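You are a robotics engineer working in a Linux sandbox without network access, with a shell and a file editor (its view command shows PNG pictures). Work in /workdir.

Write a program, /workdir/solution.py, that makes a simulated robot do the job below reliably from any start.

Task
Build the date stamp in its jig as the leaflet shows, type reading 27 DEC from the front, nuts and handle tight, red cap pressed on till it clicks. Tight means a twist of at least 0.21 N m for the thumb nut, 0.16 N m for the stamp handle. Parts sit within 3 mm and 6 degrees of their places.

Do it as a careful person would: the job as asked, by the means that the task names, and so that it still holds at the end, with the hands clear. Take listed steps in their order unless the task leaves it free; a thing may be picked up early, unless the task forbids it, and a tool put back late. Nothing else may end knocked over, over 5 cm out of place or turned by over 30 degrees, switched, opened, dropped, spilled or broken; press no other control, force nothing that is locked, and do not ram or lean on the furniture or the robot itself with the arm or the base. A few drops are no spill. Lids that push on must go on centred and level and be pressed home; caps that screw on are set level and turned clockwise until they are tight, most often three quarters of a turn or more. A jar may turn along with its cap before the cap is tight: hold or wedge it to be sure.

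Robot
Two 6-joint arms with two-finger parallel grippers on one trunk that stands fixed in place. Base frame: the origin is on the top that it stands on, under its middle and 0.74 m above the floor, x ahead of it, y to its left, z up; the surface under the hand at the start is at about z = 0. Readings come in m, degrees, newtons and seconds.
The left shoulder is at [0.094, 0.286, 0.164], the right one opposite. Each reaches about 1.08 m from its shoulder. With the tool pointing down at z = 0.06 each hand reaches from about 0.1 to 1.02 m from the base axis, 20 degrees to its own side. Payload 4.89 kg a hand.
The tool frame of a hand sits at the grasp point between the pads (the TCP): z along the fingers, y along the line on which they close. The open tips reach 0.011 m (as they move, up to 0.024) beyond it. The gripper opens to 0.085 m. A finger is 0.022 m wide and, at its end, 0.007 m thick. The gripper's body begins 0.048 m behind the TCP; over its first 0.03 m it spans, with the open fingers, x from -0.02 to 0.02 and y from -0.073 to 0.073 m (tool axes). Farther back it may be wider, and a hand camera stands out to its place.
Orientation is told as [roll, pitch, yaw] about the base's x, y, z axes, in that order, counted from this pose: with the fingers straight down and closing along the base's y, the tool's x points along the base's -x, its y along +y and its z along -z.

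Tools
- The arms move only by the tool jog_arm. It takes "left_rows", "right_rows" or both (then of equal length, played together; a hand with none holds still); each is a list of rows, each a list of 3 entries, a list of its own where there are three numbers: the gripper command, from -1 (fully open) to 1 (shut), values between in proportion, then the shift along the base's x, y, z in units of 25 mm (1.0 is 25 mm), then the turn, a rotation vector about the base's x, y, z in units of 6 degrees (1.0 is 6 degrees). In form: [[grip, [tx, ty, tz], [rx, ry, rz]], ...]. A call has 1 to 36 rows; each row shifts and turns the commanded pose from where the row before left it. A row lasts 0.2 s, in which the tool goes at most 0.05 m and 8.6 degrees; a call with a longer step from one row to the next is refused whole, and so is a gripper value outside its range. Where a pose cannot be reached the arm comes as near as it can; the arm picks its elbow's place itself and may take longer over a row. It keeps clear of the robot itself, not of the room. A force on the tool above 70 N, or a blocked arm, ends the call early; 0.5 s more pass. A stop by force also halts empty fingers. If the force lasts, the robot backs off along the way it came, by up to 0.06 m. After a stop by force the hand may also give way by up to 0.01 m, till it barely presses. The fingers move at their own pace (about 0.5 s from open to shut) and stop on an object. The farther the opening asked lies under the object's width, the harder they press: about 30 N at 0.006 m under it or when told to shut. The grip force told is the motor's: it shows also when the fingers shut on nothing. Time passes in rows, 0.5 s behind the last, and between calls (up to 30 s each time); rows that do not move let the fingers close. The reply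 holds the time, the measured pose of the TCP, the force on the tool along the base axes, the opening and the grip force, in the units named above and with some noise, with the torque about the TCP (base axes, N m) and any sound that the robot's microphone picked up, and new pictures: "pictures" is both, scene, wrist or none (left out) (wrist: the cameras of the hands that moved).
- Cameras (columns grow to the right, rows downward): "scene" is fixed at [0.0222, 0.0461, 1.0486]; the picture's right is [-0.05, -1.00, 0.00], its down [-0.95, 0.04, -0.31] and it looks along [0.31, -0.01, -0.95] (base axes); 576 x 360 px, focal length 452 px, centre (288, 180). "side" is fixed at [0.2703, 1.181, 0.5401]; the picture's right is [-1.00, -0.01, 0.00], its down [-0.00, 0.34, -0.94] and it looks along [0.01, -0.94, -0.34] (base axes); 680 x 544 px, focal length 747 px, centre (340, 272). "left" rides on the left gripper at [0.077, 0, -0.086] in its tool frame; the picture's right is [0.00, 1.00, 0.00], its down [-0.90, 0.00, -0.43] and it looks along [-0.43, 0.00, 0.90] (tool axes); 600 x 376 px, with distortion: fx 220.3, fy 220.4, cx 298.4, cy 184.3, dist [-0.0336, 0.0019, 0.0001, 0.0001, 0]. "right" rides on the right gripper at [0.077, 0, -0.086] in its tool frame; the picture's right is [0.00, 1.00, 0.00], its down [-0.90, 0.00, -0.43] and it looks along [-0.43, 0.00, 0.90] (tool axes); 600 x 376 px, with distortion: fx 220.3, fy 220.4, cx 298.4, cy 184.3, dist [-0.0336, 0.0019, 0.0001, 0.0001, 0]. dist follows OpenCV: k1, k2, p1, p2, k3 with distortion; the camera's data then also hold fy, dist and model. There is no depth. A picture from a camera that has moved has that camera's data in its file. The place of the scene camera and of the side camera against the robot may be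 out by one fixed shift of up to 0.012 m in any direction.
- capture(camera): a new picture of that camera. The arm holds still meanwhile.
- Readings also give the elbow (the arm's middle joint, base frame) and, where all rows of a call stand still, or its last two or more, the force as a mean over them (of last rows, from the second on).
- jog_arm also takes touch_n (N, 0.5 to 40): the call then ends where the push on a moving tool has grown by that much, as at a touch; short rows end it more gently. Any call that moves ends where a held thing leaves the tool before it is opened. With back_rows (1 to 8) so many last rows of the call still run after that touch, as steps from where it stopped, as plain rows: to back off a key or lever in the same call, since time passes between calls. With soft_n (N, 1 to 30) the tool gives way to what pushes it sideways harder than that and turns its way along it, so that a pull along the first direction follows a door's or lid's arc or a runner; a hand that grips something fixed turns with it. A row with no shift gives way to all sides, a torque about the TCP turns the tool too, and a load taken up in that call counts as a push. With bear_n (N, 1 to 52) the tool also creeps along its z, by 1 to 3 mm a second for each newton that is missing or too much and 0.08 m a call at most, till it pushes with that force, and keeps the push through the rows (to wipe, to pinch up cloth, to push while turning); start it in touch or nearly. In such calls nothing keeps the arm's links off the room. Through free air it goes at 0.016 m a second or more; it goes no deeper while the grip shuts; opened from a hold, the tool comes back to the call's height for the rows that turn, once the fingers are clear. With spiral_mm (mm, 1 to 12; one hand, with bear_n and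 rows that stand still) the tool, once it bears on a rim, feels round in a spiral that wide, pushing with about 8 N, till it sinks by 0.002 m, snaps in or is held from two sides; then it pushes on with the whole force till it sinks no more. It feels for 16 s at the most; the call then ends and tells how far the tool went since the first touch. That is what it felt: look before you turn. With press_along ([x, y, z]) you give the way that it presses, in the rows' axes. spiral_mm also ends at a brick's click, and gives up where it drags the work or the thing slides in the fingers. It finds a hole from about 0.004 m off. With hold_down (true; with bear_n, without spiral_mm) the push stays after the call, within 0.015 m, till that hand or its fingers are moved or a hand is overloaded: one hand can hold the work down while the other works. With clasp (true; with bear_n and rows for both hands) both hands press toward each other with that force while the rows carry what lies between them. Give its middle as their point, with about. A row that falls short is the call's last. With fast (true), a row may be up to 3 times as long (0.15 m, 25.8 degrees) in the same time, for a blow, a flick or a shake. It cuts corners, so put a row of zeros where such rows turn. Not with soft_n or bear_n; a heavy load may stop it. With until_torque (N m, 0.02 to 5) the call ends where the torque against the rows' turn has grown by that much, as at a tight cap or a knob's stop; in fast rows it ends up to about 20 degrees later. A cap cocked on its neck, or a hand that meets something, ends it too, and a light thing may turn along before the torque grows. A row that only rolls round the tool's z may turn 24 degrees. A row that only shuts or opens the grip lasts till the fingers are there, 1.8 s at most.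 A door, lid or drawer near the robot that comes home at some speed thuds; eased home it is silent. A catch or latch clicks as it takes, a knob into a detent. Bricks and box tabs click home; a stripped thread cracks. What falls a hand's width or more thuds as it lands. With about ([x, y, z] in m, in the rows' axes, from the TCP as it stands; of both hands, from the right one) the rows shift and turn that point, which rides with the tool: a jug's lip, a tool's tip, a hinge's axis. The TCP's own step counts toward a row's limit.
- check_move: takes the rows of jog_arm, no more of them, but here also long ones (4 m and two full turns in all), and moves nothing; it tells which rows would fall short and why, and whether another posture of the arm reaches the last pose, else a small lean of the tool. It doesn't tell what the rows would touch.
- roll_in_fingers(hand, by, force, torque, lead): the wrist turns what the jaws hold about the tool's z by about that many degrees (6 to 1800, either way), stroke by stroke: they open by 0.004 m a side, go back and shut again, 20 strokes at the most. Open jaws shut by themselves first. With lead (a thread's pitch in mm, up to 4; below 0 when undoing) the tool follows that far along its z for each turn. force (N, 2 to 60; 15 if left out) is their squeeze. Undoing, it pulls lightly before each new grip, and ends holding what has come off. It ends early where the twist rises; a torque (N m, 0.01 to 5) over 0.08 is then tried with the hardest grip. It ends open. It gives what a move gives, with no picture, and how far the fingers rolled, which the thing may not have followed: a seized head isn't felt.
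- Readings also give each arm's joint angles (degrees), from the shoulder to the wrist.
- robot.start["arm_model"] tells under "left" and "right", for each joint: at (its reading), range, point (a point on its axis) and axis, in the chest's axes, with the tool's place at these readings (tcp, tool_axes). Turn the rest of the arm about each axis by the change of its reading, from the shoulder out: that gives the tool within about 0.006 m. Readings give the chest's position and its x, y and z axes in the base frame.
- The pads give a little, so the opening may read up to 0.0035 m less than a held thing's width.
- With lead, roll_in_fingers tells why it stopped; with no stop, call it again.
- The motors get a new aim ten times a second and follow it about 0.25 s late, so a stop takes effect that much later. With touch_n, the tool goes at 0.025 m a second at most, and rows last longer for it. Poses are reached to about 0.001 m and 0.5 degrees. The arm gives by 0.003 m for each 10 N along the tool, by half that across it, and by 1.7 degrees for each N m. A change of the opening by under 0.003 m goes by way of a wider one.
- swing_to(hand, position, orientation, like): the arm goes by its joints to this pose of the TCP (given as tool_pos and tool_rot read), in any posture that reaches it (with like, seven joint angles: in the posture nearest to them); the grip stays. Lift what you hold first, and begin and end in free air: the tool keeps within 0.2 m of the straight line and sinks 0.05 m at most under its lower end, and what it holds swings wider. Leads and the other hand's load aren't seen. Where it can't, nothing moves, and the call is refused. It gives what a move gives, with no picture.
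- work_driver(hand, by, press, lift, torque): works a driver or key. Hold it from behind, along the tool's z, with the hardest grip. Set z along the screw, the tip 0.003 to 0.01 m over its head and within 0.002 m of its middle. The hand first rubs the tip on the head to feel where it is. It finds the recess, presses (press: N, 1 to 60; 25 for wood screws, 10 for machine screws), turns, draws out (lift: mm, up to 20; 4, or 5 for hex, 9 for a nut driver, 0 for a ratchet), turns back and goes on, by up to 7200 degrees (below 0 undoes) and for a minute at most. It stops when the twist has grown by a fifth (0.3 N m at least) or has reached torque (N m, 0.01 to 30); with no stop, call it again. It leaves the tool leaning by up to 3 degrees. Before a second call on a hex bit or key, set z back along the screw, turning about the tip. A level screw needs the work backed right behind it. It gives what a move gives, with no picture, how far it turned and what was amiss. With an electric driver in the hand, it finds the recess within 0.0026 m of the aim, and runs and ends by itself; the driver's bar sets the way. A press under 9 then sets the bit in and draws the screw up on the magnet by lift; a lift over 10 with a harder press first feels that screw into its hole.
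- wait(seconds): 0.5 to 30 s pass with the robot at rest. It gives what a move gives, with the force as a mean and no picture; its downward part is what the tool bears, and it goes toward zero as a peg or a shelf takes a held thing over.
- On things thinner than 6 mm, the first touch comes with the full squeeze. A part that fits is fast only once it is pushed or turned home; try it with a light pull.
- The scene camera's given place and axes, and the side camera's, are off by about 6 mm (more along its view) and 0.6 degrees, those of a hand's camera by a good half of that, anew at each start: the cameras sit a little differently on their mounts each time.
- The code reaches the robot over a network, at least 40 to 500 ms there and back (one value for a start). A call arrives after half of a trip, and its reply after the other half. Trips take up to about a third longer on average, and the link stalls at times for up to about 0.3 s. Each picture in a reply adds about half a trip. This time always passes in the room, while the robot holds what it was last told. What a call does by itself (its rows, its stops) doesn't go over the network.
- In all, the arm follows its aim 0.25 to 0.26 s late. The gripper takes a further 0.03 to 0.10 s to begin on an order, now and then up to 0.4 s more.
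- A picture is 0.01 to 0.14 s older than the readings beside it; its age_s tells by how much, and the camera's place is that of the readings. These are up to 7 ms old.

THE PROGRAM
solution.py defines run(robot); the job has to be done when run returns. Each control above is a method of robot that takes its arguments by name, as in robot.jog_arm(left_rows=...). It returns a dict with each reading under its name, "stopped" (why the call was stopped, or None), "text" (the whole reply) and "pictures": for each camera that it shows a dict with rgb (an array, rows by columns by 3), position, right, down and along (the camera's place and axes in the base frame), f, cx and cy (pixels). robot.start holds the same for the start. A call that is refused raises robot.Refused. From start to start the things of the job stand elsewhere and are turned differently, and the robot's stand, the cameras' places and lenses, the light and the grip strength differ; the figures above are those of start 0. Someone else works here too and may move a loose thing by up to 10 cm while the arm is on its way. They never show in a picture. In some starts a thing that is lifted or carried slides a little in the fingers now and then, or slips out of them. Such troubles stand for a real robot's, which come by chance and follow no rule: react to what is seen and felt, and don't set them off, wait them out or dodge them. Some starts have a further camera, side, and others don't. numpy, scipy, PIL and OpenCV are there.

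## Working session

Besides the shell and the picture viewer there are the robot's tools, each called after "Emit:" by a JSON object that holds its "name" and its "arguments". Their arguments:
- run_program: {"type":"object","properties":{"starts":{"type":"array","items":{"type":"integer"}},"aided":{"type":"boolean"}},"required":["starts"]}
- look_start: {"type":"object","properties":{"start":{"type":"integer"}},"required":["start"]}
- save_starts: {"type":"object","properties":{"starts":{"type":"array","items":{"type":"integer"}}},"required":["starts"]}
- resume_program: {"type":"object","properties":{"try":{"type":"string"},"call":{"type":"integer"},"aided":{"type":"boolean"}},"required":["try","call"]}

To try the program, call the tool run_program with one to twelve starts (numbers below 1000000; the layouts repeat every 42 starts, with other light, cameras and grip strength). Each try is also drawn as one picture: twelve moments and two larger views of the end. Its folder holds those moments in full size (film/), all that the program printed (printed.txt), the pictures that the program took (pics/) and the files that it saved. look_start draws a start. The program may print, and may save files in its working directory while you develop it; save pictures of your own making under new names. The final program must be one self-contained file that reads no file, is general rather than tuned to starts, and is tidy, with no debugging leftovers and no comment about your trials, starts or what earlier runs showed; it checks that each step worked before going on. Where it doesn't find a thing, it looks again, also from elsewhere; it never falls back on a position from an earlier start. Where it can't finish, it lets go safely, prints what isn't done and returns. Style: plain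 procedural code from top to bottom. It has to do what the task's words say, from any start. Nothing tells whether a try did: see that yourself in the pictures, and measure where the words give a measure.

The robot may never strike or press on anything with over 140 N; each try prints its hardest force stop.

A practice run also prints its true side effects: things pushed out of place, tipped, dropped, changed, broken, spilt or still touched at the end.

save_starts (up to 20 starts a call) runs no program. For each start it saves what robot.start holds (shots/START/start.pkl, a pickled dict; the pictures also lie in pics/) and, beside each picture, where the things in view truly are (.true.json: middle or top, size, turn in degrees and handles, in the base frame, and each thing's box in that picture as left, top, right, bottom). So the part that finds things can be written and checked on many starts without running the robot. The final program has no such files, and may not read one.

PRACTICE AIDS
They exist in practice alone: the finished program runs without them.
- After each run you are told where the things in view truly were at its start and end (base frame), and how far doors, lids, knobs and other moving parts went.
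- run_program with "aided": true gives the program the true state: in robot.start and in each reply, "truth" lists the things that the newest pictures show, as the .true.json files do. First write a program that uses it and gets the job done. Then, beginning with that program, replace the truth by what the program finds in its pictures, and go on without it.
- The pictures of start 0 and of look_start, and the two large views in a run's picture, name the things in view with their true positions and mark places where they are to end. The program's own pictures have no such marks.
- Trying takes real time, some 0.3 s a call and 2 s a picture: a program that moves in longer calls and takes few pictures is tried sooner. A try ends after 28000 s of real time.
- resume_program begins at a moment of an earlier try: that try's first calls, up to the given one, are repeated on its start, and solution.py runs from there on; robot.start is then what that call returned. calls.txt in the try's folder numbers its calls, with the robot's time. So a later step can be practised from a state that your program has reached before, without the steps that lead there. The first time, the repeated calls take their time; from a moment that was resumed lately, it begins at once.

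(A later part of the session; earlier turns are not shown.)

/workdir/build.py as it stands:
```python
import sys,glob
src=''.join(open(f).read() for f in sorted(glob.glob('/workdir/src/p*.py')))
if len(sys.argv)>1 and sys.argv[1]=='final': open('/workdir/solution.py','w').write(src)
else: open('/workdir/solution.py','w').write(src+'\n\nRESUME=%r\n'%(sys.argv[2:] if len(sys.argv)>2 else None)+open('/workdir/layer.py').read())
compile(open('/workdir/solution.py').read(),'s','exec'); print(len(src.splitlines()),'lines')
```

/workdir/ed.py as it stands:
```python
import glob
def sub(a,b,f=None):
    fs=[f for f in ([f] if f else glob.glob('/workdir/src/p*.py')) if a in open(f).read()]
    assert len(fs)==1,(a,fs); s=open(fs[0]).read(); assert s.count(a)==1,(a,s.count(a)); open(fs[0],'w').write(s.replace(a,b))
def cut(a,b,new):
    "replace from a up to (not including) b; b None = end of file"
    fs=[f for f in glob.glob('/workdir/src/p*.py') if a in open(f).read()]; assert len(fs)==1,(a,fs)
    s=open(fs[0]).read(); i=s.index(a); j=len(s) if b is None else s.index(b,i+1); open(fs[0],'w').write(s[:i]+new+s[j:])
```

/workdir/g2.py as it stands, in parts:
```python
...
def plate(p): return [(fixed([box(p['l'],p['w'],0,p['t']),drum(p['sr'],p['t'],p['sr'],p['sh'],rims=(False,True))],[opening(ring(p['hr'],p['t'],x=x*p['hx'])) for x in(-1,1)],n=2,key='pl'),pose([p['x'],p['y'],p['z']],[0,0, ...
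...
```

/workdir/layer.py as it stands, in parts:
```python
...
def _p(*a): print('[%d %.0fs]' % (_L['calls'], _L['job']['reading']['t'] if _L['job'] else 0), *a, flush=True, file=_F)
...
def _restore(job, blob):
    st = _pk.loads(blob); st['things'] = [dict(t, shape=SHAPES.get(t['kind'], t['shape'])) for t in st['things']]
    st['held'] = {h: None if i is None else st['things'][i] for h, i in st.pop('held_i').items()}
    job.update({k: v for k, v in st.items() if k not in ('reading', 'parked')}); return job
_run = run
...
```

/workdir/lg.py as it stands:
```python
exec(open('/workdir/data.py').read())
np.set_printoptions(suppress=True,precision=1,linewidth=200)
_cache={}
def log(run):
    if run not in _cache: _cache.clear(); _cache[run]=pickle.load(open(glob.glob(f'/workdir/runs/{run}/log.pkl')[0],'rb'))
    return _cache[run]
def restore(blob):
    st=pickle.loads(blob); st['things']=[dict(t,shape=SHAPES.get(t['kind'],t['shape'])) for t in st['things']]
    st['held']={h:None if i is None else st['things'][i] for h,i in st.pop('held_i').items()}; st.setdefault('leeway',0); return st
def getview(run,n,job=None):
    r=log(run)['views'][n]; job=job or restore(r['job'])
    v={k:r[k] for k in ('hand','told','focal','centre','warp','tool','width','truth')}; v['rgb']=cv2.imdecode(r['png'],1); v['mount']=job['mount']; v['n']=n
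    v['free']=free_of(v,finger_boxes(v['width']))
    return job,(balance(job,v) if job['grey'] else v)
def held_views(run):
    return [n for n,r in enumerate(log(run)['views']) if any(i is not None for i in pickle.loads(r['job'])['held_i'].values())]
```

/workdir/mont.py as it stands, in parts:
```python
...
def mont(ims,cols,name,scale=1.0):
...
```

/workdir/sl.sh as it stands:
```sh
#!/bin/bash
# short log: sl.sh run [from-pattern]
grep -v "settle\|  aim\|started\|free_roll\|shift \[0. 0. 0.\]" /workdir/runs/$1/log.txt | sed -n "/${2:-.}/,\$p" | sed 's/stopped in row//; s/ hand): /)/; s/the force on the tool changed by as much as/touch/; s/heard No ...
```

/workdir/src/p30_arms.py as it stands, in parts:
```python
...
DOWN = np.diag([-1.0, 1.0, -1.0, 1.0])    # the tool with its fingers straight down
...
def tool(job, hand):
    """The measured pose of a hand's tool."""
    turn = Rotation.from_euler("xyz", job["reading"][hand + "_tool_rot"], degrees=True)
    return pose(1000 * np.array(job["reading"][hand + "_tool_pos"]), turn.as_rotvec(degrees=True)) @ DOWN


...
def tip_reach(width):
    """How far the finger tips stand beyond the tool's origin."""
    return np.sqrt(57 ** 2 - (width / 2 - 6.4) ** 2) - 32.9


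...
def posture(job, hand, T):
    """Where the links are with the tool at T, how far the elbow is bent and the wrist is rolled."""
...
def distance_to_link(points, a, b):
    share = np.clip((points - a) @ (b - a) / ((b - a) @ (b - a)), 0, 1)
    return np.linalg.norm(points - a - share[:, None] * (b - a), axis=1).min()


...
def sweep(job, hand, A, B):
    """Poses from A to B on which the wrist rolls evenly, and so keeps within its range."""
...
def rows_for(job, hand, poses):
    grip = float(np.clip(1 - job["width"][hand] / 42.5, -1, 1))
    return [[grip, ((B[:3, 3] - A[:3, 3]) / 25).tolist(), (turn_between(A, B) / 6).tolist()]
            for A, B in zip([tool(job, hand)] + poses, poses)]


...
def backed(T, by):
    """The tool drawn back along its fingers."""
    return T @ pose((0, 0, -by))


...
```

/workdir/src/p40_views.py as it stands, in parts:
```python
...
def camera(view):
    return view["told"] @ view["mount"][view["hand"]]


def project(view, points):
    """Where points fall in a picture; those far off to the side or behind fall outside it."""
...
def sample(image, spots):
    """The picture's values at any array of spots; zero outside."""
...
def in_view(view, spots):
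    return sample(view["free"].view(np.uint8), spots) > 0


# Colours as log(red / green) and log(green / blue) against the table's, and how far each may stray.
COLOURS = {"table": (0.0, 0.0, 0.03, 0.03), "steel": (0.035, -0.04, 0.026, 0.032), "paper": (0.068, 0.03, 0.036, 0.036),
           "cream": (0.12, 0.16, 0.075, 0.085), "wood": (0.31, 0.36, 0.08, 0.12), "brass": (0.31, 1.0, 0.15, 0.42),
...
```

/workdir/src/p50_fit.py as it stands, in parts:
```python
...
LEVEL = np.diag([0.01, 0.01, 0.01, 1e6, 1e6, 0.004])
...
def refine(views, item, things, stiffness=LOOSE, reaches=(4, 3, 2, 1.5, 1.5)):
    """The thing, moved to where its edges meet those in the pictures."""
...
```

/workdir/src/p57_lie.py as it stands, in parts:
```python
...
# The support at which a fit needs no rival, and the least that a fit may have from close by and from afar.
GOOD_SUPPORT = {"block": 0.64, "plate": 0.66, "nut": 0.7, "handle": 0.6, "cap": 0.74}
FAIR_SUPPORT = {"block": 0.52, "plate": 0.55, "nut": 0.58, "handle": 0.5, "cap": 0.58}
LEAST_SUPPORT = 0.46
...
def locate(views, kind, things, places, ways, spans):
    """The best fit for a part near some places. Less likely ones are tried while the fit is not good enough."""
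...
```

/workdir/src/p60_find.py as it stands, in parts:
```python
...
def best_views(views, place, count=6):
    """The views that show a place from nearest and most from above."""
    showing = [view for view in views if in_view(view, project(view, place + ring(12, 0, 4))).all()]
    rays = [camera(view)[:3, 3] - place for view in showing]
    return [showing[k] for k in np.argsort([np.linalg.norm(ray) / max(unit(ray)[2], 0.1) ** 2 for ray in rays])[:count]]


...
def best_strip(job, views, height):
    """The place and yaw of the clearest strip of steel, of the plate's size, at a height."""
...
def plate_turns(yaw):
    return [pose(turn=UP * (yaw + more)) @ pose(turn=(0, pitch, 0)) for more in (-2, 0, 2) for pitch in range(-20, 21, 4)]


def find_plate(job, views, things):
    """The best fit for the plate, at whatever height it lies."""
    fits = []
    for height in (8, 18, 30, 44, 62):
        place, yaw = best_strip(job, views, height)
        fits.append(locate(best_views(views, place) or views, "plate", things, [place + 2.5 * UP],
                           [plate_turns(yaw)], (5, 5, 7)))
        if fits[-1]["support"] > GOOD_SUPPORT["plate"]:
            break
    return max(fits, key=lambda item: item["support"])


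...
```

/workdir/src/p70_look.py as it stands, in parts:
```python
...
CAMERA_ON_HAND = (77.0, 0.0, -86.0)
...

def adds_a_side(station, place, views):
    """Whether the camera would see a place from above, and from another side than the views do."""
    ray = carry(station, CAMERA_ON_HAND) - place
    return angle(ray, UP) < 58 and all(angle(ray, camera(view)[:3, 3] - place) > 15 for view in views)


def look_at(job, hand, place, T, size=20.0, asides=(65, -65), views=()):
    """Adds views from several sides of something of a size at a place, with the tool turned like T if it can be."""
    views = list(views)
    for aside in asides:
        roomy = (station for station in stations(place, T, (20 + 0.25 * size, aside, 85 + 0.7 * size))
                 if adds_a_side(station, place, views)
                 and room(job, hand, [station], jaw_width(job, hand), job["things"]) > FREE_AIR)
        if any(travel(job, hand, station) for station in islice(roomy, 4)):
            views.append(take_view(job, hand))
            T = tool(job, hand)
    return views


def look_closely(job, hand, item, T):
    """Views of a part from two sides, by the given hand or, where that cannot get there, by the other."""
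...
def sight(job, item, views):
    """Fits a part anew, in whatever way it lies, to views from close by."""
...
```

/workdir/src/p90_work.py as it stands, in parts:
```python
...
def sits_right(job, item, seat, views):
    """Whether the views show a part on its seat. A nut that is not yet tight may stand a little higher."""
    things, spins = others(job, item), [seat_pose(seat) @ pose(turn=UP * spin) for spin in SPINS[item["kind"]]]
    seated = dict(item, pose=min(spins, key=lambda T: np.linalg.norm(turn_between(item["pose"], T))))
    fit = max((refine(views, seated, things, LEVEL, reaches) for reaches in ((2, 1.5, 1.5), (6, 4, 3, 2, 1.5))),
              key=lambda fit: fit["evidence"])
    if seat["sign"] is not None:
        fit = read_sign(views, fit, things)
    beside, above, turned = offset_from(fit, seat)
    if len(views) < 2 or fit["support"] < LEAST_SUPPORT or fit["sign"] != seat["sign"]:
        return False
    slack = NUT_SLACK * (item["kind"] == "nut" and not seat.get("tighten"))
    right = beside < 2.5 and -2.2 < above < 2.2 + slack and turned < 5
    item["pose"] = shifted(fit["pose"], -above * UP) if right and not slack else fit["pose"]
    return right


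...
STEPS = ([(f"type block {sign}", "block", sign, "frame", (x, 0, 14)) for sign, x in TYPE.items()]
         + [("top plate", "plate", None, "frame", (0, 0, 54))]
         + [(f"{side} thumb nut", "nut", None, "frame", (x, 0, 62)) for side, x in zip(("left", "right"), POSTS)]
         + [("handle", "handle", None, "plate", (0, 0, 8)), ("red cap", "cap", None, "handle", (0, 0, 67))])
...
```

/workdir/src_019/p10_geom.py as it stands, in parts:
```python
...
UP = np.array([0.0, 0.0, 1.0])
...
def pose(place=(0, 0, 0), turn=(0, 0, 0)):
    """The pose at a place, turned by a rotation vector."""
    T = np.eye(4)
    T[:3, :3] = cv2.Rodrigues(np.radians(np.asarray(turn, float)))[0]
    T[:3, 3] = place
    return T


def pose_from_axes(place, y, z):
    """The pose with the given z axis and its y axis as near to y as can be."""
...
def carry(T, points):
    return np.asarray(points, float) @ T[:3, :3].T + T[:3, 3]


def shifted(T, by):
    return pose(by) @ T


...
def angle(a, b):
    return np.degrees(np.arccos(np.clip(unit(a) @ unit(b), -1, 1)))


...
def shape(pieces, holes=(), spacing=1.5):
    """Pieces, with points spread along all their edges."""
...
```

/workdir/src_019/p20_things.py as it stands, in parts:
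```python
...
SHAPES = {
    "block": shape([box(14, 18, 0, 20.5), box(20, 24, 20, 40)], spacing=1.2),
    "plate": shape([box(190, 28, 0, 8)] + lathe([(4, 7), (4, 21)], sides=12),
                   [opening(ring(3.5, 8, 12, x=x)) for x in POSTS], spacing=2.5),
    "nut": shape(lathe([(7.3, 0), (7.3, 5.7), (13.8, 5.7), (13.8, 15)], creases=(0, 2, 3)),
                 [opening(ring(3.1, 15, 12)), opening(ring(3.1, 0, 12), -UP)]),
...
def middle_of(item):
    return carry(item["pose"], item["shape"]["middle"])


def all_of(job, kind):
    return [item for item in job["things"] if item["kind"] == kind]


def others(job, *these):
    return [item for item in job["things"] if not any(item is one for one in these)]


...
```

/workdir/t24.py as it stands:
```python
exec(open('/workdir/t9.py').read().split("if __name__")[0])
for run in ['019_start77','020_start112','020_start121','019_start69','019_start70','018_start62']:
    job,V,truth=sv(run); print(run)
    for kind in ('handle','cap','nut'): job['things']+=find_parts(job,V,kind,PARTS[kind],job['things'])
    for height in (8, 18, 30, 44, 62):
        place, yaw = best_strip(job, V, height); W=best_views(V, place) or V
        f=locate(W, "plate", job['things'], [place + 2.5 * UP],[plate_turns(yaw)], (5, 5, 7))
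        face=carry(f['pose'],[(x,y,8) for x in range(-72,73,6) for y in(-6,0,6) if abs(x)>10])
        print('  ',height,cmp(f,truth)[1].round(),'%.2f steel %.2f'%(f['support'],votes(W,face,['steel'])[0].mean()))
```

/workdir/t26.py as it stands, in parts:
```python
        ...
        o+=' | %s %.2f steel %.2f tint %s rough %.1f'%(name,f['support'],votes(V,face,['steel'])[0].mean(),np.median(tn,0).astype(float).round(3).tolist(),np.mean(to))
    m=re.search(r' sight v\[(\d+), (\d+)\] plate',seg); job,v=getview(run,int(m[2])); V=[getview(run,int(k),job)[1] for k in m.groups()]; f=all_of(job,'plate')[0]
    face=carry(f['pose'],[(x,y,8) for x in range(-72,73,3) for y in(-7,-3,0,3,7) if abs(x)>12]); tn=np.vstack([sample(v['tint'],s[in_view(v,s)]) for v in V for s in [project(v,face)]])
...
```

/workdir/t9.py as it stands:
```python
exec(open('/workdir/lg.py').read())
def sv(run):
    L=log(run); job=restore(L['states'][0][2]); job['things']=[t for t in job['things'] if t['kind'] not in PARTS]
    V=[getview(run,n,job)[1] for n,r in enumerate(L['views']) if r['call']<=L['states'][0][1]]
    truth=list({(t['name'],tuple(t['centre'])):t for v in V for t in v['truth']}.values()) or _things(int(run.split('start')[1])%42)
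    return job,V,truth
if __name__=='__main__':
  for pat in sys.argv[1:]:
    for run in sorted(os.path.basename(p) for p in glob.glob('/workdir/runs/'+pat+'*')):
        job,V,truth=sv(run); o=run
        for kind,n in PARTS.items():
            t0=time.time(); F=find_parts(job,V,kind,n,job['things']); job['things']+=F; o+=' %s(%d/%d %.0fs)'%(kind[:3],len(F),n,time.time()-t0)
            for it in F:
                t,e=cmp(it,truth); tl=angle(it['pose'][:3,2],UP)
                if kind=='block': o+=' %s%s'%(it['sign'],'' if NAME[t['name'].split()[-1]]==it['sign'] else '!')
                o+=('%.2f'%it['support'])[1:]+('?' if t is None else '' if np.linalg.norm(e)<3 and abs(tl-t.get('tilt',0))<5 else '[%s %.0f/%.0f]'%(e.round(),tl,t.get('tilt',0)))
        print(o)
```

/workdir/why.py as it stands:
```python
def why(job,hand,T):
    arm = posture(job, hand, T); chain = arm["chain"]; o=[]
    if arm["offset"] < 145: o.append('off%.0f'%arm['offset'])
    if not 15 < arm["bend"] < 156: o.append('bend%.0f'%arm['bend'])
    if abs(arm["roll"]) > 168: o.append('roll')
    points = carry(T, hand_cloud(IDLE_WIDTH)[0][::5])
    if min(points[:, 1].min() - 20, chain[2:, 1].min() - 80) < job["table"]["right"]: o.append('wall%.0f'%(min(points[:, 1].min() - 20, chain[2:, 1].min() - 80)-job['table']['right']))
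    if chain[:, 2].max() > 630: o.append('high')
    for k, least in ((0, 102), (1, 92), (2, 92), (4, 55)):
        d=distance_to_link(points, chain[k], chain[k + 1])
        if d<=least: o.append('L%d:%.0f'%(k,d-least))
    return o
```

```bash
cd /workdir && sed -i "s#    m=re.search(r' sight v#    if ' plate at' not in seg: continue\n    m=re.search(r' sight v#" t26.py && python3 t26.py 2>&1 | tail -22
```

```text
start44 | phantom 0.51 steel 0.13 tint [0.082, 0.091] rough 21.4 | true 0.77 steel 0.49 tint [0.025, -0.035] rough 1.8 | loose [0.021, -0.02] 0.9
start46 | phantom 0.52 steel 0.12 tint [0.08, 0.111] rough 23.8 | true 0.77 steel 0.59 tint [0.026, -0.023] rough 2.4 | loose [0.026, -0.017] 0.9
start62 | phantom 0.51 steel 0.11 tint [0.088, 0.113] rough 22.6 | true 0.79 steel 0.51 tint [0.033, -0.012] rough 1.6 | loose [0.025, -0.011] 2.3
start75 | phantom 0.50 steel 0.13 tint [0.085, 0.106] rough 20.9 | true 0.74 steel 0.46 tint [0.032, -0.01] rough 1.5 | loose [0.034, -0.014] 1.4
start79 | phantom 0.54 steel 0.11 tint [0.081, 0.109] rough 26.1 | true 0.54 steel 0.11 tint [0.081, 0.109] rough 26.1 | loose [0.015, -0.04] 1.5
start44 | phantom 0.50 steel 0.12 tint [0.081, 0.091] rough 19.7 | true 0.76 steel 0.49 tint [0.024, -0.034] rough 1.8 | loose [0.022, -0.021] 0.9
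start50 | phantom 0.53 steel 0.11 tint [0.086, 0.115] rough 23.3 | true 0.74 steel 0.45 tint [0.028, -0.009] rough 2.4 | loose [0.029, -0.023] 1.4
start69 | phantom 0.55 steel 0.08 tint [0.085, 0.101] rough 19.7 | true 0.80 steel 0.64 tint [0.034, -0.023] rough 1.3 | loose [0.025, -0.035] 1.5
start70 | phantom 0.52 steel 0.08 tint [0.085, 0.111] rough 26.1 | true 0.81 steel 0.54 tint [0.034, -0.016] rough 2.0 | loose [0.022, -0.021] 3.3
start71 | phantom 0.50 steel 0.10 tint [0.08, 0.105] rough 25.2 | true 0.77 steel 0.60 tint [0.03, -0.02] rough 1.2 | loose [0.02, -0.035] 1.0
start77 | phantom 0.49 steel 0.09 tint [0.078, 0.128] rough 18.8 | true 0.74 steel 0.44 tint [0.024, -0.02] rough 1.8 | loose [0.026, -0.02] 2.3
start79 | phantom 0.55 steel 0.12 tint [0.083, 0.109] rough 27.4 | true 0.55 steel 0.12 tint [0.083, 0.109] rough 27.4 | loose [0.013, -0.039] 3.5
start80 | phantom 0.53 steel 0.12 tint [0.085, 0.102] rough 21.7 | true 0.82 steel 0.81 tint [0.028, -0.034] rough 3.4 | loose [0.026, -0.013] 0.9
start112 | phantom 0.51 steel 0.10 tint [0.082, 0.111] rough 22.2 | true 0.74 steel 0.37 tint [0.033, -0.008] rough 2.2 | loose [0.032, -0.021] 3.5
start115 | phantom 0.52 steel 0.11 tint [0.084, 0.116] rough 21.9 | true 0.77 steel 0.45 tint [0.027, -0.022] rough 1.6 | loose [0.023, -0.024] 3.4
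start117 | phantom 0.55 steel 0.13 tint [0.083, 0.097] rough 26.9 | true 0.82 steel 0.48 tint [0.032, -0.025] rough 1.7 | loose [0.028, -0.029] 2.1
start121 | phantom 0.51 steel 0.10 tint [0.088, 0.108] rough 24.7 | true 0.81 steel 0.57 tint [0.027, -0.021] rough 1.9 | loose [0.014, -0.049] 3.2
start122 | phantom 0.52 steel 0.13 tint [0.087, 0.103] rough 24.6 | true 0.70 steel 0.42 tint [0.038, -0.011] rough 1.7 | loose [0.023, -0.009] 0.9
start86 | phantom 0.52 steel 0.12 tint [0.082, 0.103] rough 21.8 | true 0.81 steel 0.67 tint [0.029, -0.028] rough 1.8 | loose [0.024, -0.018] 1.0
start92 | phantom 0.50 steel 0.11 tint [0.085, 0.118] rough 23.8 | true 0.72 steel 0.34 tint [0.032, -0.005] rough 2.0 | loose [0.026, -0.024] 1.2
start98 | phantom 0.53 steel 0.11 tint [0.087, 0.119] rough 21.5 | true 0.83 steel 0.58 tint [0.03, -0.021] rough 2.1 | loose [0.026, -0.013] 2.1
```

```bash
cd /workdir && cat > e1.py <<'EOF'
from ed import *
sub('"steel": (0.035, -0.04, 0.026, 0.032)','"steel": (0.031, -0.03, 0.023, 0.03)')
sub('''def find_plate(job, views, things):
    """The best fit for the plate, at whatever height it lies."""
    fits = []
    for height in (8, 18, 30, 44, 62):
        place, yaw = best_strip(job, views, height)
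        fits.append(locate(best_views(views, place) or views, "plate", things, [place + 2.5 * UP],
                           [plate_turns(yaw)], (5, 5, 7)))
''','''def roughness(views, plate):
    """How much the brightness changes from point to point over the plate's top, which is plain."""
    face = carry(plate["pose"], [(x, y, 8) for x in range(-72, 73, 3) for y in (-7, 0, 7) if abs(x) > 12])
    tones = [sample(view["tone"], spots[in_view(view, spots)])[:, 0] for view in views for spots in [project(view, face)]]
    return np.abs(np.diff(np.concatenate(tones + [[0.0, 0.0]]))).mean()


def find_plate(job, views, things):
    """The best fit for the plate, at whatever height it lies."""
    fits = []
    for height in (8, 18, 30, 44, 62):
        place, yaw = best_strip(job, views, height)
        showing = best_views(views, place) or views
        fit = locate(showing, "plate", things, [place + 2.5 * UP], [plate_turns(yaw)], (5, 5, 7))
        fits.append(dict(fit, support=fit["support"] - max(0, roughness(showing, fit) - 4) / 60))
''')
sub('"plate": 0.55, "nut": 0.58','"plate": 0.6, "nut": 0.58')
sub('''    if len(views) < 2 or fit["support"] < LEAST_SUPPORT or''','''    if len(views) < 2 or fit["support"] < FAIR_SUPPORT[item["kind"]] or''')
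cut('def adds_a_side','def look_at','''def adds_a_side(job, hand, station, place, views):
    """Whether the camera would see a place from above, past its own arm, and from another side than the views do."""
    ray, chain = carry(station, CAMERA_ON_HAND) - place, posture(job, hand, station)["chain"]
    return (angle(ray, UP) < 58 and all(angle(ray, camera(view)[:3, 3] - place) > 15 for view in views)
            and all(distance_to_link(np.linspace(place, place + ray, 8), *chain[k:k + 2]) > 72 for k in range(1, 4)))


''')
sub('adds_a_side(station, place, views)','adds_a_side(job, hand, station, place, views)')
EOF
python3 e1.py; sed -i "s/'%.2f steel %.2f'%(f\['support'\],/'%.2f rough %.1f steel %.2f'%(f['support'],roughness(W,f),/" t24.py; cat > t27.py <<'EOF'
exec(open('/workdir/lg.py').read())
import re
S={}
for run in sorted(os.path.basename(p) for p in glob.glob('/workdir/runs/019_*')+glob.glob('/workdir/runs/02*')):
    name=None
    for l in open(f'/workdir/runs/{run}/log.txt'):
        m=re.search(r'== install (.*)',l)
        if m: name=m[1]
        m=re.search(r'sits_right v\[(\d+), (\d+)\] True',l)
        if not m: continue
        b=int(m[2]); L=log(run)
        if b+1>=len(L['views']): 
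            job=restore(L['views'][b]['job'])
        else: job=restore(L['views'][b+1]['job'])
        st=[s for s in STEPS if s[0]==name][0]; P=carry(all_of(job,'frame')[0]['pose'],{'handle':(0,0,99),'cap':(0,0,136)}.get(st[1],np.add(st[4],SHAPES[st[1]]['middle'])))
        it=min(all_of(job,st[1]),key=lambda t:np.linalg.norm(middle_of(t)-P)); V=[getview(run,int(k),job)[1] for k in m.groups()]
        f=refine(V,it,others(job,it),LEVEL,(2,1.5,1.5)); S.setdefault(st[1],[]).append(f['support']); 
        if st[1] in('nut','cap','handle'):
            c=int(m[1])-1; W=[getview(run,c,job)[1]]
print({k:np.percentile(v,(0,3,50)).round(2).tolist() for k,v in S.items()})
EOF
(python3 t24.py > v/o1.txt & python3 t27.py > v/o2.txt 2>&1; wait); cat v/o1.txt v/o2.txt
```

```text
019_start77
   8 [-0. -0. -0.] 0.58 rough 1.4 steel 0.33
   18 [-0. -0. -0.] 0.58 rough 1.4 steel 0.33
   30 [-0. -0. -0.] 0.59 rough 1.2 steel 0.49
   44 [-0. -0. -0.] 0.59 rough 1.2 steel 0.49
   62 [-138.  119.   48.] 0.59 rough 36.8 steel 0.56
020_start112
   8 [-0. -0. -0.] 0.59 rough 1.7 steel 0.35
   18 [-0. -1. -0.] 0.62 rough 1.6 steel 0.39
   30 [-1. -0. -0.] 0.62 rough 2.2 steel 0.49
   44 [-0. -3. 16.] 0.41 rough 5.1 steel 0.49
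   62 [-74. -46.  42.] 0.61 rough 30.8 steel 0.57
020_start121
   8 [-0. -0. -0.] 0.65 rough 3.3 steel 0.61
   18 [-0. -0. -0.] 0.65 rough 3.3 steel 0.61
   30 [-0. -0. -0.] 0.65 rough 3.3 steel 0.61
   44 [-0. -0. -0.] 0.66 rough 3.5 steel 0.60
   62 [ 90. 306.  46.] 0.60 rough 30.9 steel 0.60
019_start69
   8 [ 1. -1. -0.] 0.65 rough 2.6 steel 0.68
   18 [ 1. -1. -0.] 0.65 rough 2.6 steel 0.68
   30 [ 1. -1. -0.] 0.65 rough 2.6 steel 0.68
   44 [ 1. -1. -0.] 0.65 rough 2.6 steel 0.68
   62 [115. 213.  49.] 0.59 rough 32.5 steel 0.63
019_start70
   8 [ 0. -0. -0.] 0.65 rough 1.8 steel 0.35
   18 [ 0.  0. -0.] 0.67 rough 2.1 steel 0.46
   30 [ 0.  0. -0.] 0.67 rough 2.1 steel 0.46
   44 [ 1. -5. 24.] 0.36 rough 7.8 steel 0.49
   62 [-75. -47.  46.] 0.63 rough 29.4 steel 0.58
018_start62
   8 [-1. -1.  1.] 0.70 rough 1.3 steel 0.77
   18 [-1. -1.  1.] 0.70 rough 1.3 steel 0.77
   30 [-1. -1.  1.] 0.70 rough 1.3 steel 0.77
   44 [-1. 15. 18.] 0.47 rough 15.0 steel 0.69
   62 [-99. 290.  39.] 0.63 rough 26.9 steel 0.61
{'block': [0.64, 0.66, 0.76], 'plate': [0.72, 0.74, 0.8], 'nut': [0.75, 0.78, 0.83], 'handle': [0.65, 0.65, 0.68], 'cap': [0.91, 0.91, 0.92]}
```

```bash
cd /workdir && sed -i 's/"block": 0.64, "plate": 0.66/"block": 0.64, "plate": 0.62/' src/p57_lie.py && sed -i "s/job.update({k: v for k, v in st.items() if k not in ('reading', 'parked')}); return job/job.update({k: v for k, v in st.items() if k not in ('reading', 'parked')}); return job/" layer.py && python3 build.py dev 020_start112 671 && sed -n '669,673p' runs/020_start112/calls.txt | cut -c1-150
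```

```text
1863 lines
669 1138.9 s check_move
670 1140.7 s jog_arm
671 1141.0 s capture
672 1142.5 s check_move
673 1142.9 s check_move
```

Emit:
{"name": "resume_program", "arguments": {"try": "020_start112", "call": 671, "aided": true}}

```text
start 112: the program ran to its end; ended at 1813 s after 646 calls; force stops 0; side effects: none; picture: runs/021_start112/film.png
truly, at the start (base frame, m): type block letter c middle [0.18, 0.247, 0.026], turned -90.0 degrees; type block seven middle [0.272, 0.303, 0.02], turned 53.0 degrees; type block letter e middle [0.18, 0.133, 0.026], turned -90.0 degrees; type block two middle [0.333, 0.187, 0.02], turned -69.0 degrees; type block letter d middle [0.24, 0.171, 0.026], turned -90.0 degrees; stamp top plate middle [0.287, -0.018, 0.011], turned 88.0 degrees; thumb nut middle [0.161, -0.239, 0.016], turned -154.0 degrees; thumb nut middle [0.168, -0.298, 0.016], turned 58.0 degrees; stamp handle middle [0.18, -0.365, 0.045], turned -90.0 degrees; red handle cap middle [0.17, -0.461, 0.012], turned -66.0 degrees; date stamp leaflet middle [0.471, -0.295, 0.133], turned -86.0 degrees; green staff t-shirt middle [0.457, 0.093, 0.044]; stamp parts board middle [0.21, -0.335, 0.011], turned -90.0 degrees; stamp frame middle [0.21, -0.055, 0.048], turned -90.0 degrees; type block five middle [0.24, 0.133, 0.026], turned -90.0 degrees; blue stamp jig middle [0.21, -0.055, 0.014], turned -90.0 degrees
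truly, at the end (base frame, m): type block letter c middle [0.21, -0.108, 0.034], turned -90.0 degrees; type block seven middle [0.209, -0.026, 0.034], turned -90.0 degrees; type block letter e middle [0.21, -0.084, 0.034], turned -90.0 degrees; type block two middle [0.21, -0.003, 0.034], turned -90.0 degrees; type block letter d middle [0.21, -0.06, 0.034], turned -90.0 degrees; stamp top plate middle [0.21, -0.056, 0.064], turned 90.0 degrees; thumb nut middle [0.209, 0.027, 0.069], turned -43.0 degrees; thumb nut middle [0.21, -0.137, 0.069], turned -26.0 degrees; stamp handle middle [0.21, -0.056, 0.099], turned -118.0 degrees; red handle cap middle [0.17, -0.461, 0.012], turned -66.0 degrees; date stamp leaflet middle [0.471, -0.295, 0.133], turned -86.0 degrees; stamp parts board middle [0.21, -0.335, 0.011], turned -90.0 degrees; type block letter n middle [0.239, 0.209, 0.026], turned -90.0 degrees; type case middle [0.209, 0.19, 0.013], turned -90.0 degrees
truly, parts that move: door lever turns from 0 (shut) to 40 (open) degrees: -0 at the start, -0 to -0 on the way, -0 at the end
red cap: no hand gets at the cap; looking again
red cap: the fingers met something on the way to the cap; looking again
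red cap: the fingers met something on the way to the cap; looking again
red cap: no hand gets at the cap; looking again
red cap: no hand gets at the cap; looking again
red cap: no hand gets at the cap; looking again
red cap: no hand gets at the cap; looking again
red cap: no hand gets at the cap; looking again
red cap: no hand gets at the cap; looking again
red cap: no hand gets at the cap; looking again
red cap: no hand gets at the cap; looking again
red cap: no hand gets at the cap; looking again
red cap: no hand gets at the cap; looking again
red cap: no hand gets at the cap; looking again
red cap: no hand gets at the cap; looking again
red cap: no hand gets at the cap; looking again
Stopped the red cap would not go to its place
```

```bash
cd /workdir && grep -v "^\[[0-9 s]*\]        " runs/021_start112/log.txt | sed 's/would fall short//; s/the arm would meet the robot.s body/BODY/; s/no clear posture reaches the last pose/nopost/' | cut -c1-190 | head -90
```

```text
[671 1130s] ==== step red cap real 1031 cpu 1
[671 1130s] == install red cap
[671 1130s]  plan cpu 1.4 None
[672 1130s]    short: right hand : row 17, 19 (row 17: BODY; short by 0.007 m and 1.0 degrees; nopost f
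[673 1130s]    short: right hand : row 22, 23 (row 22: BODY; short by 0.014 m and 0.0 degrees; nopost f
[674 1130s]    short: right hand : row 23 (row 23: BODY; short by 0.018 m and 0.0 degrees; nopost from 
[675 1130s]    short: right hand : row 22 (row 22: BODY; short by 0.04 m and 0.0 degrees; nopost from h
[675 1130s]    route right [ 237.7 -475.2  198.6] None cpu 0.4
[681 1141s]  sight v[0, 1] cap at [ 170.8 -461.1   12.9] tilt 23 s0.87  ERR [ 0.8 -0.1  0.9] tilt 20 cpu 0.1
[681 1141s]  plan cpu 0.7 None
[681 1141s]  plan cpu 0.7 right direct=False plain=False w31 open43 cost14.2 lean 43 roll 56 grip [ 5.  0. 31.]
[682 1141s]    short: right hand : row 6, 7 (row 6: BODY; short by 0.014 m and 0.0 degrees; nopost from
[683 1141s]    short: right hand : row 8, 9 (row 8: BODY; short by 0.013 m and 0.0 degrees; nopost from
[684 1141s]    short: right hand : row 11, 12 (row 11: BODY; short by 0.012 m and 0.0 degrees; nopost f
[685 1141s]    short: right hand : row 13, 14 (row 13: BODY; short by 0.011 m and 0.0 degrees; nopost f
[685 1141s]    route right [ 217.3 -487.5   82.3] None cpu 0.1
[685 1141s]  plan cpu 0.9 right direct=False plain=False w31 open43 cost14.8 lean 43 roll -124 grip [ 5. -0. 31.]
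[686 1141s]    short: right hand : row 27, 28 (row 27: BODY; short by 0.014 m and 0.0 degrees; nopost f
[687 1141s]    short: right hand : row 29, 30 (row 29: BODY; short by 0.011 m and 0.0 degrees; nopost f
[688 1141s]    short: right hand : row 32, 33 (row 32: BODY; short by 0.011 m and 0.0 degrees; nopost f
[689 1141s]    short: right hand : row 34, 35 (row 34: BODY; short by 0.012 m and 0.0 degrees; nopost f
[689 1141s]    route right [ 217.3 -487.5   82.3] None cpu 0.3
[689 1141s]  plan cpu 0.8 None
[689 1141s]  plan cpu 0.7 right direct=False plain=False w31 open47 cost12.1 lean 34 roll 66 grip [ 0.2  0.  31.5]
[690 1141s]    short: right hand : row 6, 7 (row 6: BODY; short by 0.022 m and 0.0 degrees; nopost from
[691 1141s]    short: right hand : row 8, 9 (row 8: BODY; short by 0.021 m and 0.0 degrees; nopost from
[692 1141s]    short: right hand : row 11, 12 (row 11: BODY; short by 0.02 m and 0.0 degrees; nopost fr
[693 1141s]    short: right hand : row 13, 14 (row 13: BODY; short by 0.017 m and 0.0 degrees; nopost f
[693 1141s]    route right [ 202.1 -491.3   88.8] None cpu 0.1
[693 1141s]  plan cpu 0.9 right direct=False plain=False w31 open47 cost12.7 lean 35 roll 72 grip [ 4.7  1.7 31. ]
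[694 1141s]    short: right hand : row 6, 7 (row 6: BODY; short by 0.025 m and 0.0 degrees; nopost from
[695 1141s]    short: right hand : row 8, 9 (row 8: BODY; short by 0.024 m and 0.0 degrees; nopost from
[696 1141s]    short: right hand : row 11, 12 (row 11: BODY; short by 0.023 m and 0.0 degrees; nopost f
[697 1141s]    short: right hand : row 13, 14 (row 13: BODY; short by 0.019 m and 0.0 degrees; nopost f
[697 1141s]    route right [ 213.9 -474.4   88. ] None cpu 0.1
[697 1141s]  plan cpu 0.9 right direct=False plain=False w31 open47 cost13.2 lean 35 roll -108 grip [ 4.7  1.7 31. ]
[698 1141s]    short: right hand : row 24, 25 (row 24: BODY; short by 0.018 m and 0.0 degrees; nopost f
[699 1141s]    short: right hand : row 26, 27 (row 26: BODY; short by 0.024 m and 0.0 degrees; nopost f
[700 1141s]    short: right hand : row 29, 30 (row 29: BODY; short by 0.02 m and 0.0 degrees; nopost fr
[701 1141s]    short: right hand : row 31, 32 (row 31: BODY; short by 0.023 m and 0.0 degrees; nopost f
[701 1141s]    route right [ 213.9 -474.4   88. ] None cpu 0.2
[701 1141s]  plan cpu 0.8 right direct=False plain=False w31 open49 cost13.3 lean 44 roll 66 grip [10.   8.4 27.8]
[702 1141s]    short: right hand : row 8, 9 (row 8: BODY; short by 0.026 m and 0.0 degrees; nopost from
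[703 1141s]    short: right hand : row 10, 11 (row 10: BODY; short by 0.027 m and 0.0 degrees; nopost f
[704 1141s]    short: right hand : row 13, 14 (row 13: BODY; short by 0.024 m and 0.0 degrees; nopost f
[705 1141s]    short: right hand : row 15, 16 (row 15: BODY; short by 0.028 m and 0.0 degrees; nopost f
[705 1141s]    route right [ 222.2 -440.3   81. ] None cpu 0.1
[705 1141s] grasp raised no hand gets at the cap
[709 1158s]    short: right hand : row 2, 3 (row 2: BODY; short by 0.012 m and 0.0 degrees; another posture of the arm reaches the last
[710 1158s]    short: right hand : row 2, 3 (row 2: BODY; short by 0.012 m and 0.0 degrees; another posture of the arm reaches the last
[711 1158s]    short: right hand : row 2, 3 (row 2: BODY; short by 0.012 m and 0.0 degrees; another posture of the arm reaches the last
[712 1158s]    short: right hand : row 2, 3 (row 2: BODY; short by 0.012 m and 0.0 degrees; another posture of the arm reaches the last
[712 1158s]    route right [ 239.2 -460.9  225.5] None cpu 0.0
[718 1163s] search_near cpu 0 [ 170.8 -461.1   12.9] ['cap at [ 170.2 -460.7   11.2] tilt 14 s0.87']
[718 1163s]  plan cpu 0.3 right direct=False plain=False w31 open47 cost10.0 lean 35 roll 54 grip [ 2.7  1.  28.1]
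[724 1170s]  sight v[5, 6] cap at [ 170.5 -461.    12.1] tilt 20 s0.85  ERR [0.5 0.  0.1] tilt 20 cpu 0.1
[724 1170s]  plan cpu 0.9 right direct=False plain=False w31 open47 cost12.7 lean 46 roll 55 grip [ 8.9  7.4 26.8]
[725 1170s]    short: right hand : row 8, 9 (row 8: BODY; short by 0.018 m and 0.0 degrees; nopost from
[726 1170s]    short: right hand : row 12, 13 (row 12: BODY; short by 0.019 m and 0.0 degrees; nopost f
[727 1170s]    short: right hand : row 14, 15 (row 14: BODY; short by 0.018 m and 0.0 degrees; nopost f
[728 1170s]    short: right hand : row 17, 18 (row 17: BODY; short by 0.021 m and 0.0 degrees; nopost f
[728 1170s]    route right [ 225.2 -448.2   77.3] None cpu 0.1
[728 1170s]  plan cpu 1.0 right direct=False plain=False w31 open47 cost13.3 lean 37 roll -115 grip [ 9.2  7.7 27. ]
[729 1170s]    short: right hand : row 23, 24 (row 23: BODY; short by 0.023 m and 0.0 degrees; nopost f
[730 1170s]    short: right hand : row 27, 28 (row 27: BODY; short by 0.023 m and 0.0 degrees; nopost f
[731 1170s]    short: right hand : row 29, 30 (row 29: BODY; short by 0.018 m and 0.0 degrees; nopost f
[732 1170s]    short: right hand : row 31, 32 (row 31: BODY; short by 0.022 m and 0.0 degrees; nopost f
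[732 1170s]    route right [ 219.3 -454.5   84.3] None cpu 0.2
[732 1170s]  plan cpu 1.1 right direct=False plain=False w31 open43 cost13.4 lean 44 roll 53 grip [ 7.4  2.7 28.5]
[733 1170s]    short: right hand : row 5, 6 (row 5: BODY; short by 0.011 m and 0.0 degrees; nopost from
[734 1170s]    short: right hand : row 9, 10 (row 9: BODY; short by 0.012 m and 0.0 degrees; nopost fro
[735 1170s]    short: right hand : row 11, 12 (row 11: BODY; short by 0.012 m and 0.0 degrees; nopost f
[736 1170s]    short: right hand : row 14, 15 (row 14: BODY; short by 0.013 m and 0.0 degrees; nopost f
[736 1170s]    route right [ 222.6 -473.4   79.3] None cpu 0.1
[736 1170s]  plan cpu 1.1 right direct=False plain=False w31 open43 cost14.0 lean 44 roll -127 grip [ 7.4  2.7 28.5]
[737 1170s]    short: right hand : row 25, 26 (row 25: BODY; short by 0.009 m and 0.0 degrees; nopost f
[738 1170s]    short: right hand : row 29, 30 (row 29: BODY; short by 0.009 m and 0.0 degrees; nopost f
[739 1170s]    short: right hand : row 31, 32 (row 31: BODY; short by 0.013 m and 0.0 degrees; nopost f
[740 1170s]    short: right hand : row 34, 35 (row 34: BODY; short by 0.01 m and 0.0 degrees; nopost fr
[740 1170s]    route right [ 222.6 -473.4   79.3] None cpu 0.2
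[740 1170s]  plan cpu 1.1 right direct=False plain=False w31 open47 cost16.9 lean 42 roll 49 grip [ 5.  0. 31.]
[741 1170s]    short: right hand : row 6, 7 (row 6: BODY; short by 0.004 m and 0.0 degrees; nopost from
[742 1170s]    short: right hand : row 12 (row 12: BODY; short by 0.036 m and 0.0 degrees; nopost from 
[746 1186s]  confirm cap at [ 170.6 -461.    12.1] tilt 22 s0.87  ERR [ 0.6 -0.   0.1] tilt 20
[748 1188s]    stop jog_arm {'touch_n': 6} None heard None F [0.2, -0.4, 0.1] Tz 0.02 z 37.7 OOR 
[748 1190s] grasp raised the fingers met something on the way to the cap
[766 1209s]    route left [435.  230.4 325.3] None cpu 0.0
[783 1224s]    route right [ 435.  -319.   331.3] None cpu 0.0
[783 1224s] survey cpu 5 {'left': 552, 'right': -664, 'back': 591} views 18
[783 1224s]  plan cpu 1.0 None
```

```bash
cd /workdir && ./sl.sh 020_start86 "step red cap" 170 | head -22; ./sl.sh 020_start117 "step red cap" 170 | head -8; grep -n "check_move" runs/021_start112/calls.txt | head -3; cat > e2.py <<'EOF'
it=all_of(job,'cap')[0]
V=look_closely(job,'right',it,tool(job,'right')); sight(job,it,V); things=others(job,it)
exec(open('/workdir/why.py').read(),globals())
it['pose']=pose_from_axes(it['pose'][:3,3],(0,1,0),it['pose'][:3,2]); _p(middle_of(it),it['pose'][:3,2],tool(job,'right')[:3,3],posture(job,'right',tool(job,'right'))['roll'])
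import re
out=[]
for width in (40,):
 job['width']['right']=width
 for lean in (24,35,45,55):
  o='%2d '%lean
  for spin in range(-70,31,10):
    c=[]
    for flip in (0,180):
        tips=pose((0,0,6.5))@pose(turn=UP*spin)@pose(turn=(0,lean,0))@DOWN@pose((6,0,0.4)); T=it['pose']@backed(tips,tip_reach(31.4))@pose(turn=UP*flip)
        if carry(T,CAMERA_ON_HAND)[2]<carry(T,(0,0,-86))[2]: continue
        way=sweep(job,'right',tool(job,'right'),shifted(backed(T,40),(60,0,60)))[::-3][::-1]+[backed(T,20),T]
        r=job['robot']._r.check_move(right_rows=rows_for(job,'right',way))['text']
        m=re.search(r'short: row ([\d, ]+) \(.*short by ([\d.]+) m',r)
        o+=('ok' if not m else '%s/%d:%.0f'%(m[1].split(',')[0],len(way),1000*float(m[2])))+' '+','.join(why(job,'right',T))+' | '
  _p(o)
EOF
python3 build.py dev 020_start112 671 e2.py
```

```text
[642 1143s] ==== step red cap real 1360 cpu 52
[642 1143s] == install red cap
[642 1143s]  plan cpu 1.0 right direct=False plain=False w31 open49 cost18.1 lean 35 roll -154 grip [ 3.  -2.5 29.5]
[648 1159s]  sight v[113, 114] cap at [ 150.3 -488.9    7.5] tilt 0 s0.82  ERR [ 0.3 -0.9 -0.5] tilt 0 cpu 0.1
[648 1159s]  plan cpu 0.2 right direct=False plain=False w31 open49 cost10.4 lean 35 roll -152 grip [ 5.5 -4.6 27.3]
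[649 1159s]    short: right hand : row 16 (row 16: the arm would meet the robot's body; short by 0.022 m and 0.0 degrees; another posture of the arm reaches the last 
[653 1167s]  confirm cap at [ 150.3 -488.9    7.5] tilt 0 s0.83  ERR [ 0.3 -0.9 -0.5] tilt 0
[656 1173s]  grasp width 31.9 in_hand [10.3  0.  25.1]
[657 1173s]    stop jog_arm {'touch_n': 15} None  F [-0.9, -0.3, -1.0] Tz 0.02 z 43.4 OOR 
[659 1174s]    stop jog_arm {}  26 (right)the held thing left the tool; the commanded heard thud F [0.1, 0.7, -0.5] Tz -0.01 z 249.9  
[659 1182s] set_down raised the cap slipped out of the fingers
[670 1194s] search_near cpu 0 [ 355.6 -425.4  231.2] []
[687 1211s]    route left [435.  311.6 330.9] None cpu 0.0
[707 1232s] survey cpu 5 {'left': 556, 'right': -672, 'back': 613} views 130
[707 1232s]        jig at [209.8 -55.3  14. ] tilt 0 s0.00  ERR [-0.2 -0.3 -0. ] tilt 0
[707 1232s]        frame at [210.3 -55.8  50.5] tilt 0 s0.00  ERR [0.3 0.2 2.5] tilt 0 dyaw -0.2
[707 1232s]        handle at [210.1 -56.6  98.3] tilt 0 s0.53  ERR [ 0.1 -0.6 -0.7] tilt 0
[707 1232s]        nut at [210.5  26.5  69.5] tilt 0 s0.73  ERR [0.5 0.5 0.5] tilt 0
[707 1232s]        nut at [ 209.9 -137.8   69.5] tilt 0 s0.74  ERR [-1.1  0.2  0.5] tilt 0
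[707 1232s]        plate at [210.4 -56.4  64.5] tilt 0 s0.67  ERR [ 0.4 -0.4  0.5] tilt 0 dyaw -0.1
[707 1232s]        blockD at [209.7 -60.5  34. ] tilt 0 s0.75 m0.90  ERR [-0.3  0.5  0. ] tilt 0 dyaw -0.5
[707 1232s]        blockE at [210.3 -84.9  34. ] tilt 0 s0.82 m0.90  ERR [-0.7  0.1  0. ] tilt 0 dyaw 0.5
[615 965s] ==== step red cap real 1222 cpu 104
[615 965s] == install red cap
[615 965s]  plan cpu 0.6 right direct=False plain=False w31 open49 cost9.8 lean 35 roll -149 grip [ 2.2  1.9 28.1]
[621 973s]  sight v[116, 117] cap at [ 155.9 -348.8    7.5] tilt 0 s0.86  ERR [ 0.9  0.2 -0.5] tilt 0 cpu 0.1
[621 973s]  plan cpu 0.1 right direct=False plain=False w31 open49 cost9.2 lean 35 roll -154 grip [ 2.7  1.  28.1]
[622 973s]    short: right hand : row 6 (row 6: the arm would meet the robot's body; short by 0.02 m and 0.0 degrees; no clear posture reaches the last pose from her
[623 973s]    short: right hand : row 10 (row 10: the arm would meet the robot's body; short by 0.02 m and 0.0 degrees; no clear posture reaches the last pose from h
[624 973s]    short: right hand : row 12 (row 12: the arm would meet the robot's body; short by 0.021 m and 0.0 degrees; no clear posture reaches the last pose from 
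3:3 4.0 s check_move
6:6 6.0 s check_move
9:9 8.6 s check_move
1863 lines
```

Emit:
{"name": "resume_program", "arguments": {"try": "020_start112", "call": 671, "aided": true}}

```text
start 112: the program ran to its end; ended at 1153 s after 54 calls; force stops 0; side effects: none; picture: runs/022_start112/film.png
truly, at the start (base frame, m): type block letter c middle [0.18, 0.247, 0.026], turned -90.0 degrees; type block seven middle [0.272, 0.303, 0.02], turned 53.0 degrees; type block letter e middle [0.18, 0.133, 0.026], turned -90.0 degrees; type block two middle [0.333, 0.187, 0.02], turned -69.0 degrees; type block letter d middle [0.24, 0.171, 0.026], turned -90.0 degrees; stamp top plate middle [0.287, -0.018, 0.011], turned 88.0 degrees; thumb nut middle [0.161, -0.239, 0.016], turned -154.0 degrees; thumb nut middle [0.168, -0.298, 0.016], turned 58.0 degrees; stamp handle middle [0.18, -0.365, 0.045], turned -90.0 degrees; red handle cap middle [0.17, -0.461, 0.012], turned -66.0 degrees; date stamp leaflet middle [0.471, -0.295, 0.133], turned -86.0 degrees; green staff t-shirt middle [0.457, 0.093, 0.044]; stamp parts board middle [0.21, -0.335, 0.011], turned -90.0 degrees; stamp frame middle [0.21, -0.055, 0.048], turned -90.0 degrees; type block five middle [0.24, 0.133, 0.026], turned -90.0 degrees; blue stamp jig middle [0.21, -0.055, 0.014], turned -90.0 degrees
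truly, at the end (base frame, m): type block two middle [0.21, -0.003, 0.034], turned -90.0 degrees; stamp top plate middle [0.21, -0.056, 0.064], turned 90.0 degrees; thumb nut middle [0.209, 0.027, 0.069], turned -43.0 degrees; thumb nut middle [0.21, -0.137, 0.069], turned -26.0 degrees; stamp handle middle [0.21, -0.056, 0.099], turned -118.0 degrees; red handle cap middle [0.17, -0.461, 0.012], turned -66.0 degrees; stamp parts board middle [0.21, -0.335, 0.011], turned -90.0 degrees; date stamp leaflet middle [0.471, -0.295, 0.133], turned -86.0 degrees; stamp frame middle [0.21, -0.055, 0.048], turned -90.0 degrees; blue stamp jig middle [0.21, -0.055, 0.014], turned -90.0 degrees; type block letter n middle [0.239, 0.209, 0.026], turned -90.0 degrees; type case middle [0.209, 0.19, 0.013], turned -90.0 degrees; door lever middle [0.676, 0.761, 0.281], turned to -0.0 degrees (shut 0.0, open 40.0); type block one middle [0.179, 0.171, 0.026], turned -90.0 degrees
truly, parts that move: door lever turns from 0 (shut) to 40 (open) degrees: -0 at the start, -0 to -0 on the way, -0 at the end
```

```bash
cd /workdir && tail -7 runs/022_start112/log.txt
```

```text
[681 1139s]  sight v[0, 1] cap at [ 170.6 -461.1   12.9] tilt 22 s0.87  ERR [ 0.6 -0.1  0.9] tilt 20 cpu 0.1
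[681 1139s] [ 170.6 -461.1   12.9] [ 0.  -0.4  0.9] [ 228.6 -392.8  133. ] 39.580540465756535
[681 1139s] 24 6/7:10 wall-58,L0:-11,L1:-47,L2:-40 | 6/6:10 wall-51,L0:-8,L1:-40,L2:-26 | ok wall-42,L0:-5,L1:-33,L2:-12 | ok wall-30,L0:-7,L1:-26 | ok wall-16,L0:-11,L1:-20 | ok wall-1,L0:-13,L1:-13 | ok L0:-13,L1:-6 | 4/4:12 L0:-9,L1:-3 | 3/3:17 L0:-7,L1:-7 | 2/3:4 bend157,L0:-11,L1:-11 | 2/3:17 bend159,L0:-14,L1:-15 | 
[681 1139s] 35 ok wall-88,L0:-8,L1:-15,L2:-12 | ok wall-78,L0:-5,L1:-8,L2:-0 | ok wall-64,L0:-2,L1:-1 | ok wall-48 | ok wall-30 | ok wall-16 | ok  | 4/4:6  | 3/3:12 L0:-4 | 3/3:16 L0:-8 | 3/3:20 bend156,L0:-12 | 
[681 1139s] 45 ok wall-108,L0:-6 | ok wall-96,L0:-3 | ok wall-84 | ok wall-74 | ok wall-59 | ok wall-40 | ok wall-19 | ok  | 3/3:8 L0:-2 | 3/3:12 L0:-6 | 4/4:18 L0:-9 | 
[681 1139s] 55 ok wall-122,L0:-6 | ok wall-121,L0:-1 | ok wall-114 | ok wall-100 | ok wall-81 | ok wall-58 | ok wall-32 | ok wall-5 | 4/4:5  | 4/4:8 L0:-3 | 4/4:13 L0:-7 | 
[681 1139s] END real 31 cpu 2 rss 229
```

```bash
cd /workdir && cat > t28.py <<'EOF'
exec(open('/workdir/t9.py').read().split("if __name__")[0])
ims=[]
for run in ['020_start112','020_start86','020_start98','020_start117','019_start69','019_start77']:
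    job,V,truth=sv(run); jy=all_of(job,'jig')[0]['pose'][1,3]; r=job['table']['right']
    ys=np.arange(-660,-589,2.0)+jy; G=np.stack(np.meshgrid(np.arange(90,400,3.),ys,[0],indexing='ij'),-1)[:,:,0]
    tot=np.zeros(G.shape); n=np.zeros(G.shape[:2])
    for v in V:
        s=project(v,G); seen=in_view(v,s); tot+=seen[...,None]*sample(v['rgb'].astype(np.float32),s); n+=seen
    im=(tot/np.maximum(n,1)[...,None]); print(run,round(r-jy),np.median(im.mean(2),0).round().astype(int).tolist())
    ims.append(cv2.resize(im.astype(np.uint8),None,fx=6,fy=3))
    v=V[7]
ims=[np.hstack(ims)]; W=V[7]['rgb']; mont([np.vstack([ims[0],np.pad(np.hstack([V[6]['rgb'],V[7]['rgb']]),((0,0),(0,ims[0].shape[1]-1200),(0,0)))])],1,'a.png')
EOF
python3 t28.py
```

```text
020_start112 -609 [131, 130, 129, 128, 127, 125, 123, 122, 121, 120, 118, 116, 114, 110, 104, 96, 88, 80, 73, 69, 66, 69, 74, 78, 80, 82, 83, 84, 85, 86, 86, 86, 86, 87, 87, 87]
020_start86 -617 [125, 124, 123, 121, 120, 119, 117, 116, 115, 113, 112, 110, 108, 105, 100, 93, 86, 77, 70, 66, 64, 67, 72, 75, 78, 81, 82, 83, 83, 84, 84, 85, 85, 85, 86, 86]
020_start98 -625 [108, 108, 107, 106, 105, 104, 103, 103, 101, 99, 98, 96, 94, 91, 86, 79, 70, 62, 57, 53, 51, 55, 60, 63, 66, 68, 69, 70, 71, 71, 72, 73, 73, 74, 74, 75]
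020_start117 -621 [133, 131, 129, 128, 128, 127, 126, 125, 123, 121, 120, 119, 116, 113, 106, 96, 85, 76, 70, 66, 63, 65, 72, 76, 79, 83, 85, 86, 86, 87, 90, 90, 91, 92, 92, 93]
019_start69 -608 [161, 160, 159, 158, 156, 154, 153, 151, 150, 148, 147, 144, 142, 139, 132, 122, 110, 100, 92, 87, 84, 86, 93, 96, 99, 102, 103, 104, 105, 106, 107, 108, 108, 109, 109, 110]
019_start77 -617 [148, 147, 146, 144, 143, 142, 141, 140, 139, 138, 136, 134, 131, 127, 121, 113, 104, 93, 86, 81, 76, 76, 82, 86, 89, 92, 94, 95, 96, 96, 96, 97, 96, 96, 96, 97]
```

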